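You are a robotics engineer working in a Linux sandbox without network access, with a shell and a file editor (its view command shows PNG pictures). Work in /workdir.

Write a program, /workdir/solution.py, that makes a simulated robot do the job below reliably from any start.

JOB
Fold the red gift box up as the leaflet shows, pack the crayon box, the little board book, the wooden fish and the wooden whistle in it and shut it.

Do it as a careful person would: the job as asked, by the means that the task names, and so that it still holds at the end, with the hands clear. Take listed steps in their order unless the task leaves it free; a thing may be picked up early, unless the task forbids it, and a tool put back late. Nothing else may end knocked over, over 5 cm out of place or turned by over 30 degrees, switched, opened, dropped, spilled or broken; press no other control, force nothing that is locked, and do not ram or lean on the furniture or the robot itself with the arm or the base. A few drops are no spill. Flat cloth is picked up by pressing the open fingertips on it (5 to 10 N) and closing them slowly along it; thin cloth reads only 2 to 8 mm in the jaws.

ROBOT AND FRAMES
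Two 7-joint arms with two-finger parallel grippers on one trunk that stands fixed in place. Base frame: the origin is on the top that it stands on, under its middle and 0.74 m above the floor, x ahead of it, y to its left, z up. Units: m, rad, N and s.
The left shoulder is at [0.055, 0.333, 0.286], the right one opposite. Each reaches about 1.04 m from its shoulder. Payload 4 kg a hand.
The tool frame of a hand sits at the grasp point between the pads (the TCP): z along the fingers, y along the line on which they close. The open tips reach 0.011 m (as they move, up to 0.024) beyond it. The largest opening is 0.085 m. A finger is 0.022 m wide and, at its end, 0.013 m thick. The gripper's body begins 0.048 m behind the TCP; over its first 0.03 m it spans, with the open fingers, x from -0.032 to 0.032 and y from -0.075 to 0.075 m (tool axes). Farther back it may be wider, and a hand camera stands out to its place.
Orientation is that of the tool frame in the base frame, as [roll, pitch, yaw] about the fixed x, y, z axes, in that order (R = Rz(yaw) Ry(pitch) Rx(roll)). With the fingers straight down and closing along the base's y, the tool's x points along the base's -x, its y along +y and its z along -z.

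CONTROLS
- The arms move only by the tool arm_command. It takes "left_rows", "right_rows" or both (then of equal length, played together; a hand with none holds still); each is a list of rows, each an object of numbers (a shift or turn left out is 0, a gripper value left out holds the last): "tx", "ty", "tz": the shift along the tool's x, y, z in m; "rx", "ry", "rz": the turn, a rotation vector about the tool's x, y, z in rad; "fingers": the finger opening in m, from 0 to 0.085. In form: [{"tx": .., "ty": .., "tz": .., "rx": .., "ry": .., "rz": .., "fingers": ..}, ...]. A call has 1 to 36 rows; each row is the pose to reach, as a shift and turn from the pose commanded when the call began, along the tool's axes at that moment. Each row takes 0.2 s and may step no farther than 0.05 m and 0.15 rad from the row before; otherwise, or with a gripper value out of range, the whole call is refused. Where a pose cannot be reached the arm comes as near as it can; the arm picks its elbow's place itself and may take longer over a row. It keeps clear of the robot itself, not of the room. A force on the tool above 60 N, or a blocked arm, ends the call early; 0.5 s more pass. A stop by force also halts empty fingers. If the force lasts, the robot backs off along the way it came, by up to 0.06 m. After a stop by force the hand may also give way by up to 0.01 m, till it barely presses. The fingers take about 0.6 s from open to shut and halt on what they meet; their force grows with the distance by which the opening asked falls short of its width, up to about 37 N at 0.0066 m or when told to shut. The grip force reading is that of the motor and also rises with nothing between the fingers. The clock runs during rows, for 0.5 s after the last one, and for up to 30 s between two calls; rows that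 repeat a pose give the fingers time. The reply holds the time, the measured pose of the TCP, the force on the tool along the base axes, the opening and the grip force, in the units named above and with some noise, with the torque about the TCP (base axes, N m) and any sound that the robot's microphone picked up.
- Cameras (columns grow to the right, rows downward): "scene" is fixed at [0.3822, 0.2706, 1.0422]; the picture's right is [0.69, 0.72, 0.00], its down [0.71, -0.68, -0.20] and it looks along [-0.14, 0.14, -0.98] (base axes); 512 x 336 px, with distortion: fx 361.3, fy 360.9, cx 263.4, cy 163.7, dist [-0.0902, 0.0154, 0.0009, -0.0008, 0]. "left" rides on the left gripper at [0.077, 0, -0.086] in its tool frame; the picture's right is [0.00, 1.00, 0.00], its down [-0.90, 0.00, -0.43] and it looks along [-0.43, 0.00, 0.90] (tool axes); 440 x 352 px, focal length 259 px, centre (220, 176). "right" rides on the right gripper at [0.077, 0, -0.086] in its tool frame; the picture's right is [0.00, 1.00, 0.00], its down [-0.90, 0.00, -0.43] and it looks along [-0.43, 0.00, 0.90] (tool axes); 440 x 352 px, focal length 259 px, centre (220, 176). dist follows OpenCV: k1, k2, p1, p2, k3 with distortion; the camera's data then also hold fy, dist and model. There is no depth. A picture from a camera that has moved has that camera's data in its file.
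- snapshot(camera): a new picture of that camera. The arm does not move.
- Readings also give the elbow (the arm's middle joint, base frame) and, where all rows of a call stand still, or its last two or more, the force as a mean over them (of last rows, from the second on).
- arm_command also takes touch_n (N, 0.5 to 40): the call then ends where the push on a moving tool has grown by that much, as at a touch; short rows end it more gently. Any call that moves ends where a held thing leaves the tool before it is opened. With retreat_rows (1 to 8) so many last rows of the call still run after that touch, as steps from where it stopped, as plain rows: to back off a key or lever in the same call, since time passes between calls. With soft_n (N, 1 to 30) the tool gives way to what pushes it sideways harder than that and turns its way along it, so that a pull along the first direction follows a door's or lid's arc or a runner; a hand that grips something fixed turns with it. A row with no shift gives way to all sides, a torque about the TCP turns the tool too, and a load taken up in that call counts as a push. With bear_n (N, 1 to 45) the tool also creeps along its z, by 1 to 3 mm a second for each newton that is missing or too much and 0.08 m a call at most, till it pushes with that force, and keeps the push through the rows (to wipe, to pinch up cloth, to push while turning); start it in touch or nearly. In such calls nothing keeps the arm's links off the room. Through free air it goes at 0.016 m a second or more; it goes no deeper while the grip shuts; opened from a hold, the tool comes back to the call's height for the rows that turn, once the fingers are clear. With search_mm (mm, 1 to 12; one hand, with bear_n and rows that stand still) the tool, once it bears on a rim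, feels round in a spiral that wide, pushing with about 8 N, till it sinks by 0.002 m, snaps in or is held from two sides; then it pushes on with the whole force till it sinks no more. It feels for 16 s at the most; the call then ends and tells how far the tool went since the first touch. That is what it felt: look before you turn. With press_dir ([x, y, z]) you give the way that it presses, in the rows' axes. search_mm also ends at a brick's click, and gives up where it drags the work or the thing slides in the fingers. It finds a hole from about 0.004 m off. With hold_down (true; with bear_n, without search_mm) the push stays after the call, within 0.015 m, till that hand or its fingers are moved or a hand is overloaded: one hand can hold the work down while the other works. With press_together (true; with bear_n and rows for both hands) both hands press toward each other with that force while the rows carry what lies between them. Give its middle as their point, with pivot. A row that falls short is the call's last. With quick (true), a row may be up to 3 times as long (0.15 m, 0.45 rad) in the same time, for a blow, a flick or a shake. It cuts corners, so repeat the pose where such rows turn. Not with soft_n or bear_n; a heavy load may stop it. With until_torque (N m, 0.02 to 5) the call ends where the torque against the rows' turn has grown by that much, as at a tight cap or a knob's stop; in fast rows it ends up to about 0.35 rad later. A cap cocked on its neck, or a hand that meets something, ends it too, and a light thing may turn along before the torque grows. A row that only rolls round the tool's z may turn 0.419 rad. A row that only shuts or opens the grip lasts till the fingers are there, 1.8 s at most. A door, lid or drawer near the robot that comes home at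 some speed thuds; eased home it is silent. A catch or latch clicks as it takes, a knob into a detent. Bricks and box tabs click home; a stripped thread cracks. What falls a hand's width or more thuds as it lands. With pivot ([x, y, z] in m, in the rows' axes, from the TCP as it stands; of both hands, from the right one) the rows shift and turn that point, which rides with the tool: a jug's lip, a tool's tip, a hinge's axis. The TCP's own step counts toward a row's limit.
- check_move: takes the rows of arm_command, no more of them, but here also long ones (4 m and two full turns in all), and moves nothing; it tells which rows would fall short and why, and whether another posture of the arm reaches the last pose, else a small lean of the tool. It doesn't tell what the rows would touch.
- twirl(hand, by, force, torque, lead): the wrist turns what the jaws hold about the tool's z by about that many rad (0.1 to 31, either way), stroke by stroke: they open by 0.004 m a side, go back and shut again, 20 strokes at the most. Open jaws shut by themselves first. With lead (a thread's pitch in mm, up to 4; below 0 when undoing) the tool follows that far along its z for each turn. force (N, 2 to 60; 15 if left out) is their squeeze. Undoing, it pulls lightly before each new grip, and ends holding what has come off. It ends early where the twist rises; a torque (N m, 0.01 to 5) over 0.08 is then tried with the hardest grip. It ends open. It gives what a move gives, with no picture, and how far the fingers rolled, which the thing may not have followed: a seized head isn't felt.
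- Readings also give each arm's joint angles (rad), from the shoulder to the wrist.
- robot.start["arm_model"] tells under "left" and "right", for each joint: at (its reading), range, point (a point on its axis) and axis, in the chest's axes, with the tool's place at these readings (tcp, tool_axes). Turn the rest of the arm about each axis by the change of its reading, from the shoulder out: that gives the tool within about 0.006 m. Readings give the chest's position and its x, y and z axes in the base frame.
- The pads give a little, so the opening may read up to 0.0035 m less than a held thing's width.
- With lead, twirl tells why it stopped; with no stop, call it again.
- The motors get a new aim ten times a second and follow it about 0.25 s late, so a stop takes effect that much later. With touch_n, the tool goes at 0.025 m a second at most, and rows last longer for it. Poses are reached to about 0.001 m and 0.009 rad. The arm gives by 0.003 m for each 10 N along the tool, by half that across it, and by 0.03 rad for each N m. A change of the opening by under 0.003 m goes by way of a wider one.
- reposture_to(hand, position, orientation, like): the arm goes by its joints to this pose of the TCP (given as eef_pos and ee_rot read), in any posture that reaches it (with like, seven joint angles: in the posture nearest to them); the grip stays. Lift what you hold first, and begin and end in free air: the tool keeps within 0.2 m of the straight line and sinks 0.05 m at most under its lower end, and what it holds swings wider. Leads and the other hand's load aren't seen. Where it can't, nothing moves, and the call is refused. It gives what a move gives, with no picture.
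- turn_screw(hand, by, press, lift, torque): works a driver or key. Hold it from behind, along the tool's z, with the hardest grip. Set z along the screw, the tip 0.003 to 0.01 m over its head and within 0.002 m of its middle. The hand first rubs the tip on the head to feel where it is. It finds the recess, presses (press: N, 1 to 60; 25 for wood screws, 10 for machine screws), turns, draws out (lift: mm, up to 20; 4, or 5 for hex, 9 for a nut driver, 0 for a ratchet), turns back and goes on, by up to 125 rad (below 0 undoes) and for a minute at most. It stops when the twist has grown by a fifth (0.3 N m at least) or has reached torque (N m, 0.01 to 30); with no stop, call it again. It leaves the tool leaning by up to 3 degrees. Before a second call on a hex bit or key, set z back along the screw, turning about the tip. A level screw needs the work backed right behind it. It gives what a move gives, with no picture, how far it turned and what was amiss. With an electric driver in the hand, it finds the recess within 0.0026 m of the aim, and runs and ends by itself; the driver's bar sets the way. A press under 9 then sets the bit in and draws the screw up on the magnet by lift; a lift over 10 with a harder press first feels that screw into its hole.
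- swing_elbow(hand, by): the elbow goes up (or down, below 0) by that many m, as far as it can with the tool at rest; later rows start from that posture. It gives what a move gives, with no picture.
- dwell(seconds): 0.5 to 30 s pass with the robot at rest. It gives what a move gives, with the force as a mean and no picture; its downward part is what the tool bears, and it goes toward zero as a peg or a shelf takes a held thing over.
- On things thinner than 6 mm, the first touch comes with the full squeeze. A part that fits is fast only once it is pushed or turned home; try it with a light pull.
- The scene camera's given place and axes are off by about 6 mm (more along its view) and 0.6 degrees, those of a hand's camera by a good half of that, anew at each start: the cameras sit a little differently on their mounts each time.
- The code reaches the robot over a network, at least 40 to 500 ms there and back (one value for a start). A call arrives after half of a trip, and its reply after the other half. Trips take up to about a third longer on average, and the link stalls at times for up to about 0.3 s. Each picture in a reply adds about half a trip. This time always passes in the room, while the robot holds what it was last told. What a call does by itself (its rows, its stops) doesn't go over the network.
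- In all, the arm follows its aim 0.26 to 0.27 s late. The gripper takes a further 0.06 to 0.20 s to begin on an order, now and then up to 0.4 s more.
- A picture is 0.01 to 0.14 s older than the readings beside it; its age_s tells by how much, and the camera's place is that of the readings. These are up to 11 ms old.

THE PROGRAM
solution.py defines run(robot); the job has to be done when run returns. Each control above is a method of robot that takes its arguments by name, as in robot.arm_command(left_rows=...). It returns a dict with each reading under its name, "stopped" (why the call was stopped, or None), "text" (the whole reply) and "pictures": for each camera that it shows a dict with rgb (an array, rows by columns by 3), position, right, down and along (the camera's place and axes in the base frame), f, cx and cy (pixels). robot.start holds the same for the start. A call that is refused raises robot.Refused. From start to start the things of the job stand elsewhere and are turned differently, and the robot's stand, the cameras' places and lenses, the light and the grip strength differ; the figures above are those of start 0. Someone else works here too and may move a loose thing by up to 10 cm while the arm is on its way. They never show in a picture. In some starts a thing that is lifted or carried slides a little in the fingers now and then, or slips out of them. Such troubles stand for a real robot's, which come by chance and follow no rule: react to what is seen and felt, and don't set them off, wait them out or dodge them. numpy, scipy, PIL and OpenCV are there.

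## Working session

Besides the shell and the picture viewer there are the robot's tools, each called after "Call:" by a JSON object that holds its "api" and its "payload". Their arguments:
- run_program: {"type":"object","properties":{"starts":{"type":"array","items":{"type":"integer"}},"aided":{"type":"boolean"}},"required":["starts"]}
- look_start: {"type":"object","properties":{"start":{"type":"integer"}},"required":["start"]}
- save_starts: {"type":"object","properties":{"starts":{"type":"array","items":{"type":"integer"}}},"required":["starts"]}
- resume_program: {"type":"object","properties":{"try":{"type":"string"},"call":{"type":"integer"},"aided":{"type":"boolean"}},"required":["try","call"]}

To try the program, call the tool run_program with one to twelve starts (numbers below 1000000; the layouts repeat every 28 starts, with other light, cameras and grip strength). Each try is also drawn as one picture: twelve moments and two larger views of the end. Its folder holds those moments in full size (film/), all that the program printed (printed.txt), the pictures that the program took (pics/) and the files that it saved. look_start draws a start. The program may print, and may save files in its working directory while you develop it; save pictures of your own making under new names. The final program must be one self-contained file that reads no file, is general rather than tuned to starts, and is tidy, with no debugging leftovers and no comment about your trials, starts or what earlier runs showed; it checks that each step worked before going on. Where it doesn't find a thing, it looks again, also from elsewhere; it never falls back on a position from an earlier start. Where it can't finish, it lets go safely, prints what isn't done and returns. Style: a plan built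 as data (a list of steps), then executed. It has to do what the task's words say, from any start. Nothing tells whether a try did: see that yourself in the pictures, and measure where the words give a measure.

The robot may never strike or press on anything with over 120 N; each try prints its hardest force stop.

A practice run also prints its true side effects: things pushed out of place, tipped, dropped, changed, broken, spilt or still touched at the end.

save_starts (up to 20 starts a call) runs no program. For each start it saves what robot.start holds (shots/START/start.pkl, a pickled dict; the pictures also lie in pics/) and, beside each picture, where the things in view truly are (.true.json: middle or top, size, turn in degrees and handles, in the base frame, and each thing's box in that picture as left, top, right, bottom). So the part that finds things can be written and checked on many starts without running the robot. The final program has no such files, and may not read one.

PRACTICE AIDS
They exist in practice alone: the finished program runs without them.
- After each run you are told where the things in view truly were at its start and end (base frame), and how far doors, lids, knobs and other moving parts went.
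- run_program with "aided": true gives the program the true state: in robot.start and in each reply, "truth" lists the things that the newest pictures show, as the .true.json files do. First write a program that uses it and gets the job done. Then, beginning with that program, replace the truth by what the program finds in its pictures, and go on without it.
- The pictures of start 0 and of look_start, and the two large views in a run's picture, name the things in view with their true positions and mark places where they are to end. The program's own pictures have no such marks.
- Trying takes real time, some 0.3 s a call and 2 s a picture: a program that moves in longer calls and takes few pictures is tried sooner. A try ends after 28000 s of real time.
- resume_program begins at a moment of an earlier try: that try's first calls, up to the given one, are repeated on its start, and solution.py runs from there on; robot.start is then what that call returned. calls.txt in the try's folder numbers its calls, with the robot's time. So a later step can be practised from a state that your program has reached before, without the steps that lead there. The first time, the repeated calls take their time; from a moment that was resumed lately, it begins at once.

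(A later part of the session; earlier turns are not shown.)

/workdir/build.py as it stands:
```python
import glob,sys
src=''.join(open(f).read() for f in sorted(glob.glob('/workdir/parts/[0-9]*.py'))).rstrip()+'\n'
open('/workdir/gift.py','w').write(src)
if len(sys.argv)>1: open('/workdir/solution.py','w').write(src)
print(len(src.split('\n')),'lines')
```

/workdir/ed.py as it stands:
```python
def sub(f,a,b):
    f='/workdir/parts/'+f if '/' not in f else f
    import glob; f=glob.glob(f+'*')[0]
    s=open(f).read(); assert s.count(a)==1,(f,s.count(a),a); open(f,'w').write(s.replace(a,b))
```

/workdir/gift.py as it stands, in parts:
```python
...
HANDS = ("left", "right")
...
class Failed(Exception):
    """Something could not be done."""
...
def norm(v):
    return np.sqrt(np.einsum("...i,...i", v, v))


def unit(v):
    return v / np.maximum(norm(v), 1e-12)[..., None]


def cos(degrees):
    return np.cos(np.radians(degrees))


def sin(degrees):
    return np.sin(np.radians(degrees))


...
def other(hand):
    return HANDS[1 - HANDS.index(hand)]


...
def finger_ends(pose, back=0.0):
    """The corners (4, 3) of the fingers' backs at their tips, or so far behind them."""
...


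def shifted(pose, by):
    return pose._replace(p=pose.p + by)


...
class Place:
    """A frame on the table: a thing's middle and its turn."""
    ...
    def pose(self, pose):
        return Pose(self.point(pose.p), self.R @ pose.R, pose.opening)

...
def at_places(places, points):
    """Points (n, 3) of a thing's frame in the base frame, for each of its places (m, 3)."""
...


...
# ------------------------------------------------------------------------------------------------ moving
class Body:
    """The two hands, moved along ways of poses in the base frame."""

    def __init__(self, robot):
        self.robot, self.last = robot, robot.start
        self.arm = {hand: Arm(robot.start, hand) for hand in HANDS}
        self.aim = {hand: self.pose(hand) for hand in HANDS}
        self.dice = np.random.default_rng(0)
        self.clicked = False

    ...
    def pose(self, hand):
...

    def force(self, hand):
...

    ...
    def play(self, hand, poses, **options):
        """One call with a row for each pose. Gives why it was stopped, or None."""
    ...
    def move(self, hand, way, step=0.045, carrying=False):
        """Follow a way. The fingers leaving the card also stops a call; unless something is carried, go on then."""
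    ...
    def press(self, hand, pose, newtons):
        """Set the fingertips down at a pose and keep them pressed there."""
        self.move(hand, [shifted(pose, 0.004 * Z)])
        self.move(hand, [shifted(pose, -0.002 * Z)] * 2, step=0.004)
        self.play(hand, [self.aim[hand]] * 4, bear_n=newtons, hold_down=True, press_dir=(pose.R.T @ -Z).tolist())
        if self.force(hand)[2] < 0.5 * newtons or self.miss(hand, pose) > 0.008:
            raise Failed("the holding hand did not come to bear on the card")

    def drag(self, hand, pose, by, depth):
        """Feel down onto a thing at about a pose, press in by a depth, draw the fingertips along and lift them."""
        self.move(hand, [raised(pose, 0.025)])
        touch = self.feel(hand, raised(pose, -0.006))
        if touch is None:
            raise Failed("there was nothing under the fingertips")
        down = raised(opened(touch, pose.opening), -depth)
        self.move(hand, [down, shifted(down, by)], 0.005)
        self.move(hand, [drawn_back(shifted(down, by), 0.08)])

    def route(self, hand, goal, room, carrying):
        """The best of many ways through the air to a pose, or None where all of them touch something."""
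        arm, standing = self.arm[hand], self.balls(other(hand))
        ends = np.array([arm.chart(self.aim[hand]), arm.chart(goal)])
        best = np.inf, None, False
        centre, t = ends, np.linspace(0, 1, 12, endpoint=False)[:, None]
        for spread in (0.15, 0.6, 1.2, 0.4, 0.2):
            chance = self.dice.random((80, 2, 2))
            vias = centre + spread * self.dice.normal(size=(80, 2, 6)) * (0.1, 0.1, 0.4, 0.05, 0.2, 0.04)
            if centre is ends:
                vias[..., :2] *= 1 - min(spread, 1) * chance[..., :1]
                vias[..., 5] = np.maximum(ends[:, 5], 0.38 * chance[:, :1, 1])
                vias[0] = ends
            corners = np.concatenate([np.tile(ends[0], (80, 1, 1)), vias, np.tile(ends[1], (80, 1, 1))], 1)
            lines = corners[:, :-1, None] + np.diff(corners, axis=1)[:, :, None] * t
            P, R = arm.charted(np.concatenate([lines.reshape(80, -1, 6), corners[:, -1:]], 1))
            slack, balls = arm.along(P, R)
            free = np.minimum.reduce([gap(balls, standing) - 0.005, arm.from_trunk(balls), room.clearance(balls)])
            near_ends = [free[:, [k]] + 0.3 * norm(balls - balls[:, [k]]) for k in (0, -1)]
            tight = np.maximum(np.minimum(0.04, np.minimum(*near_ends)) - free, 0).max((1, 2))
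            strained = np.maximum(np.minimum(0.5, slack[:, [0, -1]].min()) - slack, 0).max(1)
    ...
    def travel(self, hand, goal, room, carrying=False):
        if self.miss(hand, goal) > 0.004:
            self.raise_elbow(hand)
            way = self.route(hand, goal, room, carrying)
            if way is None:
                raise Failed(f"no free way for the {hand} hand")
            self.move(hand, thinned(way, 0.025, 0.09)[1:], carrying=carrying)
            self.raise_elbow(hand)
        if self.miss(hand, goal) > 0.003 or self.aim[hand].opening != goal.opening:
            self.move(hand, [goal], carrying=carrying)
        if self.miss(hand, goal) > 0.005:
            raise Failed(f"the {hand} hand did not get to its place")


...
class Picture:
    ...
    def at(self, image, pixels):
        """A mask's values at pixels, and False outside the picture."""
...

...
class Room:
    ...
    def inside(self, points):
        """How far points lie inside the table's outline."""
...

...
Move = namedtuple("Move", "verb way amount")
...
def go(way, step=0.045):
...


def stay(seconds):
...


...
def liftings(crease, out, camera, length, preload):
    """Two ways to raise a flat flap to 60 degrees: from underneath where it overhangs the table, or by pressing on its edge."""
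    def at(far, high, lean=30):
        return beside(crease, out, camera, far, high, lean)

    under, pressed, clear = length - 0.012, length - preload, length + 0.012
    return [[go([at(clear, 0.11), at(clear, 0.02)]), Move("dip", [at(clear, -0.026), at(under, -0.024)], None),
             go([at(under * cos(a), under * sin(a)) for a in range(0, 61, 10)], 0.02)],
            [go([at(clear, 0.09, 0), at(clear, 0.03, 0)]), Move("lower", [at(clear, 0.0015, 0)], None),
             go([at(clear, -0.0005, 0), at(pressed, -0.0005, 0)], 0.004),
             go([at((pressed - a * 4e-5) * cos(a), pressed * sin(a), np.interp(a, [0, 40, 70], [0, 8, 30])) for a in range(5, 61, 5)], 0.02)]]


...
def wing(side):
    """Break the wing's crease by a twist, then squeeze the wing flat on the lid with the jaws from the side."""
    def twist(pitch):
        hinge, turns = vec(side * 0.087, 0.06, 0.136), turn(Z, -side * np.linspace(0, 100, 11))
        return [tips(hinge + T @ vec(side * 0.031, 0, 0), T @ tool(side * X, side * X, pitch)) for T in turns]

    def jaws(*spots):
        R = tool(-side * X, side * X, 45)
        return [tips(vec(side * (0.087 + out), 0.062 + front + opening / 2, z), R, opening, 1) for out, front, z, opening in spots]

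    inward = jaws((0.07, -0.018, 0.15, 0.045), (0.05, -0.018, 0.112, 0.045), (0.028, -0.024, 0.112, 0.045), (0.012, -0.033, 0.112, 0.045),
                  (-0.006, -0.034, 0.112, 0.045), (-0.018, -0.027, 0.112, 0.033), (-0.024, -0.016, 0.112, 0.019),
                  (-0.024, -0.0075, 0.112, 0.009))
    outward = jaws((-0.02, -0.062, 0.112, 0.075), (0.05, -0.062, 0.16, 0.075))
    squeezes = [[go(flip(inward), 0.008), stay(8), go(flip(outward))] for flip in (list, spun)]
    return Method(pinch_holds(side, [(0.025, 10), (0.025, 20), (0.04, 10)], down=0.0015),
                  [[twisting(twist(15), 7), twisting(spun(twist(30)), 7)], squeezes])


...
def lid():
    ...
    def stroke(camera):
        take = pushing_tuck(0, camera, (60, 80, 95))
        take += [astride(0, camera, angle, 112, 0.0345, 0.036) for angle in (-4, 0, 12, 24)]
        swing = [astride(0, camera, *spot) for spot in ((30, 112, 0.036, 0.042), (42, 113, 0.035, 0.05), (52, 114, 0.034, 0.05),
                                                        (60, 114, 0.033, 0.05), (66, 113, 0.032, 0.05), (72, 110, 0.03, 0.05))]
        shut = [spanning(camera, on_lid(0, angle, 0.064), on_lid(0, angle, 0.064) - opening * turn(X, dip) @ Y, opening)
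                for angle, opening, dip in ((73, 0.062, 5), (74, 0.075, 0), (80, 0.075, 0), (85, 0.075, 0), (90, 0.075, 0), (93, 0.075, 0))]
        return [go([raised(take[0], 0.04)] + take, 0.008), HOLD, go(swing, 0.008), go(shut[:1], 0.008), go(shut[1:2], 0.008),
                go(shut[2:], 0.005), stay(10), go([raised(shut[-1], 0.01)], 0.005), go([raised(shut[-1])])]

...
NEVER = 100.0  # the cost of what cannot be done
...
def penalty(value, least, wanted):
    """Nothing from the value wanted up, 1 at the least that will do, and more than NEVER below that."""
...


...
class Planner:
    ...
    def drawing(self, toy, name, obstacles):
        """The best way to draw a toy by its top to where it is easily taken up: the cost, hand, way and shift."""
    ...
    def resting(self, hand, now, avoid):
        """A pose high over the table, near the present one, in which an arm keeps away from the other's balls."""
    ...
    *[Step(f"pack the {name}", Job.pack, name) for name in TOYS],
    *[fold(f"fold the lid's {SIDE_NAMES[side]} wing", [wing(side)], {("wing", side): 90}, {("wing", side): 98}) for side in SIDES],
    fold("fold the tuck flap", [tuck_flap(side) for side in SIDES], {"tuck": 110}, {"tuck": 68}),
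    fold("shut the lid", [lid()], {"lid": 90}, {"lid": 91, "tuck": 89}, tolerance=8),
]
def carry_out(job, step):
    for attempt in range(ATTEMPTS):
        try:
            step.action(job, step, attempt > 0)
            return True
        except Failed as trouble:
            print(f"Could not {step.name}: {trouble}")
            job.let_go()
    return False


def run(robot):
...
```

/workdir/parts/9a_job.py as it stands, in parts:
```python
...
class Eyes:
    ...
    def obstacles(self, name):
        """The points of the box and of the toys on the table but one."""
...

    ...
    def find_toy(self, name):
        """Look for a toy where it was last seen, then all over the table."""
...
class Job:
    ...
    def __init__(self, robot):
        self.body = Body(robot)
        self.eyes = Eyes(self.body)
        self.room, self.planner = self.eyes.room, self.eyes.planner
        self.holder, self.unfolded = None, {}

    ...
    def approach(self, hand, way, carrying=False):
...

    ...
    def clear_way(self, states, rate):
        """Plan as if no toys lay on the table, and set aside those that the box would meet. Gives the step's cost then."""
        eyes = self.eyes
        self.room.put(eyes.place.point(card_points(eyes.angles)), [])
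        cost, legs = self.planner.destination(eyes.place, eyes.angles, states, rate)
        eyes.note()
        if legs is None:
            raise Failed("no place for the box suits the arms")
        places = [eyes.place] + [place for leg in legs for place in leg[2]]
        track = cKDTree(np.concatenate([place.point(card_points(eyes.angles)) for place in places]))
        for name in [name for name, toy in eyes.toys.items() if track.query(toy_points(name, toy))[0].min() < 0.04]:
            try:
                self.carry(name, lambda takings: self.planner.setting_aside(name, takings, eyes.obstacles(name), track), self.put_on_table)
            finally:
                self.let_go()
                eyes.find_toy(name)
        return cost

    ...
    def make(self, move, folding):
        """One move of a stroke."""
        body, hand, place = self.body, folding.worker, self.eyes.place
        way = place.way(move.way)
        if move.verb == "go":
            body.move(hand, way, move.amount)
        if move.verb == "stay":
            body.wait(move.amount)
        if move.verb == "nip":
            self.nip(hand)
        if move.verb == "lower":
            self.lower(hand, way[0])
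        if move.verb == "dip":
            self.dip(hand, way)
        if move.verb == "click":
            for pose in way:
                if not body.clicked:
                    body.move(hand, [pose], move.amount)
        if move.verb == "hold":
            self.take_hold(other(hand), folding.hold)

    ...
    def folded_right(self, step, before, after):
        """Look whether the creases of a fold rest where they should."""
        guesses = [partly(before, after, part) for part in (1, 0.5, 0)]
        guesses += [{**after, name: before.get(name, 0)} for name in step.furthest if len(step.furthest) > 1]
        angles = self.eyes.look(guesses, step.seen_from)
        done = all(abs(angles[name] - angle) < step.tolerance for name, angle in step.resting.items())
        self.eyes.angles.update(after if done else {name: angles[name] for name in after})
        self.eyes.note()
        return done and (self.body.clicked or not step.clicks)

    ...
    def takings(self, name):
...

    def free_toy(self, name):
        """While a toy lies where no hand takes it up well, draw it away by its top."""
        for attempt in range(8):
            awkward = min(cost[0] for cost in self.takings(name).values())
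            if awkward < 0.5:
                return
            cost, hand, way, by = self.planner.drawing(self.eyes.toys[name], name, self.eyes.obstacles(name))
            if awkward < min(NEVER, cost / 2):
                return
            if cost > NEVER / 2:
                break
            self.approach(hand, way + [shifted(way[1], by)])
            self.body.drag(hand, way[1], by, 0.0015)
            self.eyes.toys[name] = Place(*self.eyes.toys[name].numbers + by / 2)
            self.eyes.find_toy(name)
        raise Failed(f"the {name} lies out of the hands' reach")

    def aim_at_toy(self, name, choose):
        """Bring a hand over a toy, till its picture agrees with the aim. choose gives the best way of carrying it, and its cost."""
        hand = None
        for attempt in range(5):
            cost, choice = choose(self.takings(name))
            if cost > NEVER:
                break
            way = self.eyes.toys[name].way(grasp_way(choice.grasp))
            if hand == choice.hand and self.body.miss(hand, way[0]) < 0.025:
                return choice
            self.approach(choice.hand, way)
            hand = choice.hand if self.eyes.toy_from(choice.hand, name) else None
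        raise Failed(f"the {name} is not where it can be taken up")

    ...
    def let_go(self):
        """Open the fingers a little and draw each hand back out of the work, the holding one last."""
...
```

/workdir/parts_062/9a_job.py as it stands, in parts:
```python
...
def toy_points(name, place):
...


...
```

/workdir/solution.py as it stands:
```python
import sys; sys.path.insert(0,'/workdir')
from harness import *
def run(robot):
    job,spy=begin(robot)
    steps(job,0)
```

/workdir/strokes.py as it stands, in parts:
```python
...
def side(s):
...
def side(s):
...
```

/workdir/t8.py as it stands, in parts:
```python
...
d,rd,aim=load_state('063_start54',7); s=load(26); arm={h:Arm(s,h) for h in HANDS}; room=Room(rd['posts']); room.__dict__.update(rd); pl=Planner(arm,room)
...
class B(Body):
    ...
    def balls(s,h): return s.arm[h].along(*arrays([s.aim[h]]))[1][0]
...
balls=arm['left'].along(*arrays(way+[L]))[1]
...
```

```bash
cd /workdir && cp -r parts parts_063 && cat > /tmp/e1.py <<'E'
import sys; sys.path.insert(0,'/workdir')
from ed import sub
# route: draw the wrist in on the way
sub('4','''            chance = self.dice.random((80, 2, 2))
''','''            chance = self.dice.random((80, 2, 3))
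''')
sub('4','''                vias[..., 5] = np.maximum(ends[:, 5], 0.38 * chance[:, :1, 1])
''','''                vias[..., 3] += min(spread, 1) * chance[:, :1, 2] * (0.3 - ends[:, 3])
                vias[..., 5] = np.maximum(ends[:, 5], 0.38 * chance[:, :1, 1])
''')
sub('4','''            way = self.route(hand, goal, room, carrying)
            if way is None:''','''            way = self.route(hand, goal, room, carrying) or self.route(hand, goal, room, carrying)
            if way is None:''')
# holder: no sideways strain
sub('4','''        self.play(hand, [self.aim[hand]] * 4, bear_n=newtons, hold_down=True, press_dir=(pose.R.T @ -Z).tolist())
''','''        sideways = 0 * Z
        for _ in range(3):
            self.play(hand, [shifted(self.aim[hand], sideways / STIFFNESS)] * 4, bear_n=newtons, hold_down=True,
                      press_dir=(pose.R.T @ -Z).tolist())
            sideways = self.force(hand) * (1, 1, 0)
            if norm(sideways) < 3:
                break
''')
sub('4','''"""Set the fingertips down at a pose and keep them pressed there."""''','''"""Set the fingertips down at a pose and keep them pressed there, with no strain to the side."""''')
sub('4','''class Body:
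''','''STIFFNESS = 2500.0  # N for each m that the fingertips are pushed aside


class Body:
''')
sub('4','''    def drag(self, hand, pose, by, depth):''','''    def push(self, hand, start, end, newtons):
        """Push from one pose to another, and up to 3 mm beyond it till the push is so hard. Gives the shift beyond it."""
        toward, beyond = unit(end.p - start.p), 0.0
        self.move(hand, [start, end, end, end], 0.004)
        for _ in range(3):
            lack = newtons + self.force(hand) @ toward
            if lack < 1 or beyond >= 0.003:
                break
            beyond = min(beyond + lack / STIFFNESS, 0.003)
            self.move(hand, [shifted(end, beyond * toward)] * 3)
        return beyond * toward

    def drag(self, hand, pose, by, depth):''')
sub('7','''             go([at(clear, -0.0005, 0), at(pressed, -0.0005, 0)], 0.004),
             go([at((pressed - a * 4e-5) * cos(a), pressed * sin(a), np.interp(a, [0, 40, 70], [0, 8, 30])) for a in range(5, 61, 5)], 0.02)]]
''','''             Move("prise", [at(clear, -0.0005, 0), at(pressed, -0.0005, 0), *arc], 6.5)]]
''')
sub('7','''    return [[go([at(clear, 0.11), at(clear, 0.02)])''','''    arc = [at((pressed - a * 4e-5) * cos(a), pressed * sin(a), np.interp(a, [0, 40, 70], [0, 8, 30])) for a in range(5, 61, 5)]
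    return [[go([at(clear, 0.11), at(clear, 0.02)])''')
sub('9a','''        if move.verb == "click":''','''        if move.verb == "prise":
            beyond = body.push(hand, *way[:2], move.amount)
            body.move(hand, [shifted(pose, beyond) for pose in way[2:]], 0.02)
        if move.verb == "seat":
            self.jammed = norm(body.force(hand)) > move.amount
        if move.verb == "click":''')
sub('9a','''        self.holder, self.unfolded = None, {}''','''        self.holder, self.unfolded, self.jammed = None, {}, False''')
sub('9a','''return done and (self.body.clicked or not step.clicks)''','''return done and not self.jammed and (self.body.clicked or not step.clicks)''')
sub('7','''go(shut[2:], 0.005), stay(10), go(''','''go(shut[2:], 0.005), stay(10), Move("seat", [], 8), go(''')
sub('9b','''"tuck": 89}, tolerance=8)''','''"tuck": 89}, tolerance=15)''')
# wings
sub('7','''(-0.024, -0.0075, 0.112, 0.009))''','''(-0.024, -0.009, 0.112, 0.0115))''')
sub('9b','''{("wing", side): 98})''','''{("wing", side): 93})''')
# edge of the table
sub('8','''            if move.verb == "lower":
                cost += 1.0
''','''            if move.verb == "lower":
                from_edge = self.room.inside(at_places(places, finger_ends(move.way[-1]))).max(1) + 0.01
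                cost += 1.0 + penalty(np.abs(from_edge), 0.02, 0.035)
''')
# toys
sub('9a','''        for name in [name for name, toy in eyes.toys.items() if track.query(toy_points(name, toy))[0].min() < 0.04]:
            try:
''','''        in_the_way = [name for name, toy in eyes.toys.items() if track.query(toy_points(name, toy))[0].min() < 0.04]
        while in_the_way:
            name = min(in_the_way, key=self.awkwardness)
            in_the_way.remove(name)
            try:
''')
s=open('/workdir/parts/9a_job.py').read()
a=s.index('    def free_toy'); b=s.index('    def aim_at_toy')
s=s[:a]+'''    def awkwardness(self, name):
        return min(cost[0] for cost in self.takings(name).values())

    def free_toy(self, name):
        """While a toy lies where no hand takes it up well, draw it away by its top, as long as it follows."""
        for attempt in range(8):
            toy, awkward = self.eyes.toys[name], self.awkwardness(name)
            if awkward < 0.5:
                break
            cost, hand, way, by = self.planner.drawing(toy, name, self.eyes.obstacles(name))
            if awkward < min(NEVER, cost / 2) or cost > NEVER / 2:
                break
            self.approach(hand, way + [shifted(way[1], by)])
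            self.body.drag(hand, way[1], by, 0.0015)
            self.eyes.toys[name] = Place(*toy.numbers + by / 2)
            self.eyes.find_toy(name)
            if awkward < NEVER and norm(self.eyes.toys[name].p - toy.p) < norm(by) / 4:
                break
        if self.awkwardness(name) > NEVER:
            raise Failed(f"the {name} lies out of the hands' reach")

'''+s[b:]
s=s.rstrip('\n')+'''

    def stand_back(self):
        """Take the hands up and away from each other, for a fresh start."""
        for hand in HANDS:
            try:
                self.body.travel(hand, self.planner.resting(hand, self.body.aim[hand], self.body.balls(other(hand))), self.room)
            except Failed as trouble:
                print(f"Standing back: {trouble}")


'''
open('/workdir/parts/9a_job.py','w').write(s)
sub('9b','''            job.let_go()
''','''            job.let_go()
            if attempt and job.room.sides:
                job.stand_back()
''')
E
python /tmp/e1.py && python build.py && cat t5.py && python t8.py | head -9 | tail -4; nproc; free -g
```

```text
1885 lines
from offline import *
import sys,resource
for i in map(int,sys.argv[1].split(',')):
    s,arm,room,place,toys=world(i); pl=Planner(arm,room); A={}; out=[]
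    for k,st in enumerate(PLAN):
        if st.methods is None:
            if k==10: toys={}
            continue
        if k in map(int,sys.argv[2].split(',')):
            room.put(place.point(card_points(A)),[toy_points(n,p) for n,p in toys.items()]); t=time.time()
            try:
                c,legs=pl.destination(place,A,states(A,st),lambda P: pl.folding(P,st.methods))
                if legs is None: raise Failed()
                if legs: place=legs[-1][2][-1]
                out.append(f'{k}: {c:.2f} {len(legs)}L {np.round(place.numbers,2)} in {room.inside(place.p):.2f} {time.time()-t:.0f}s')
            except Failed as e: out.append(f'{k}: NONE')
        A={**A,**st.resting,**st.besides}
    print(i,' | '.join(out),'mem',resource.getrusage(0).ru_maxrss//1000,flush=True)
True
True
True
True
2
               total        used        free      shared  buff/cache   available
Mem:               3           0           3           0           0           3
Swap:              0           0           0
```

```bash
cd /workdir && python - <<'E'
from ed import sub
sub('9b','if attempt and job.room.sides:','if attempt:')
E
python build.py; export OMP_NUM_THREADS=1 OPENBLAS_NUM_THREADS=1; (timeout 560 python t5.py 6,26,1,18,19,22,25 1,2,5,6 > /tmp/a.txt &  timeout 560 python t5.py 2,3,4,8,9,10,11,13,15,16,17,21,23 1,2 > /tmp/b.txt; wait); cat /tmp/a.txt /tmp/b.txt
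```

```text
1885 lines
6 1: 2.24 1L [ 0.08 -0.09 78.  ] in 0.27 2s | 2: NONE | 5: 4.09 2L [ 0.26 -0.37 78.  ] in 0.20 9s | 6: 2.29 1L [ 0.23 -0.44 88.  ] in 0.13 9s mem 145
26 1: 1.59 1L [ 0.19  0.31 28.  ] in 0.24 4s | 2: 1.09 2L [ 0.44  0.56 48.  ] in 0.22 19s | 5: 1.97 1L [ 0.31  0.44 38.  ] in 0.34 25s | 6: 2.60 1L [  0.34   0.46 -82.  ] in 0.32 29s mem 156
1 1: 1.64 0L [ 0.22 -0.2  96.  ] in 0.16 4s | 2: 1.14 1L [   0.24   -0.13 -124.  ] in 0.13 11s | 5: 1.73 1L [  0.29  -0.13 -14.  ] in 0.08 17s | 6: 1.25 1L [   0.26   -0.13 -174.  ] in 0.11 21s mem 156
18 1: 1.11 1L [ 0.29 -0.12 74.  ] in 0.09 6s | 2: 0.38 1L [  0.21  -0.18 -46.  ] in 0.16 12s | 5: 1.20 1L [ 0.26 -0.05 -6.  ] in 0.11 24s | 6: 1.24 1L [   0.26   -0.12 -176.  ] in 0.11 27s mem 174
19 1: 1.11 1L [ 0.22 -0.11 74.  ] in 0.17 5s | 2: 0.38 1L [  0.22  -0.16 -46.  ] in 0.17 9s | 5: 1.18 1L [ 0.26 -0.06 -6.  ] in 0.12 22s | 6: 1.24 1L [   0.26   -0.13 -176.  ] in 0.12 24s mem 174
22 1: 1.15 1L [ 0.21 -0.1  59.  ] in 0.16 7s | 2: 0.47 1L [  0.21  -0.15 -41.  ] in 0.16 12s | 5: 1.19 1L [  0.28  -0.07 -11.  ] in 0.09 22s | 6: 1.25 1L [  0.28  -0.15 179.  ] in 0.09 25s mem 174
25 1: 1.11 1L [ 0.28 -0.15 74.  ] in 0.09 5s | 2: 0.41 1L [  0.21  -0.15 -46.  ] in 0.17 10s | 5: 1.19 1L [ 0.28 -0.08 -6.  ] in 0.09 21s | 6: 1.24 1L [   0.26   -0.1  -176.  ] in 0.12 21s mem 174
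2 1: 1.19 0L [ 0.29  0.16 51.  ] in 0.14 10s | 2: 0.19 1L [  0.26  -0.06 -49.  ] in 0.17 13s mem 177
3 1: 1.01 1L [ 0.26  0.07 60.  ] in 0.16 13s | 2: 0.23 1L [  0.26  -0.06 -50.  ] in 0.16 17s mem 191
4 1: 1.01 1L [ 0.25  0.1  87.  ] in 0.16 11s | 2: 0.19 1L [  0.22  -0.13 -43.  ] in 0.19 18s mem 191
8 1: 1.00 1L [  0.22   0.03 116.  ] in 0.18 12s | 2: 0.25 1L [   0.22    0.18 -134.  ] in 0.18 16s mem 191
9 1: 1.02 1L [ 0.31  0.18 67.  ] in 0.16 17s | 2: 0.13 1L [  0.29  -0.07 -43.  ] in 0.18 23s mem 211
10 1: 1.10 1L [ 0.22  0.06 79.  ] in 0.16 13s | 2: 0.39 1L [  0.19  -0.14 -41.  ] in 0.18 15s mem 211
11 1: 1.01 1L [ 0.27  0.14 72.  ] in 0.15 11s | 2: 0.14 1L [   0.24    0.14 -138.  ] in 0.18 15s mem 211
13 1: 1.05 1L [ 0.24  0.06 72.  ] in 0.13 10s | 2: 0.43 1L [   0.19    0.14 -138.  ] in 0.18 18s mem 211
15 1: 1.01 1L [  0.24   0.01 118.  ] in 0.19 11s | 2: 0.23 1L [   0.26    0.08 -132.  ] in 0.16 20s mem 211
16 1: 1.17 0L [  0.3    0.32 113.  ] in 0.17 13s | 2: 0.12 1L [  0.27  -0.08 -47.  ] in 0.20 26s mem 214
17 1: 1.38 0L [  0.25   0.26 121.  ] in 0.17 10s | 2: 0.25 1L [   0.25    0.18 -139.  ] in 0.17 13s mem 214
21 1: 1.08 1L [ 0.21 -0.02 59.  ] in 0.16 9s | 2: 0.41 1L [  0.19  -0.15 -41.  ] in 0.18 12s mem 214
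23 1: 1.11 0L [  0.29   0.22 100.  ] in 0.18 13s | 2: 0.15 1L [   0.29    0.17 -130.  ] in 0.18 20s mem 214
```

```bash
cd /workdir && cat solution.py
```

```text
import sys; sys.path.insert(0,'/workdir')
from harness import *
def run(robot):
    job,spy=begin(robot)
    steps(job,0)
```

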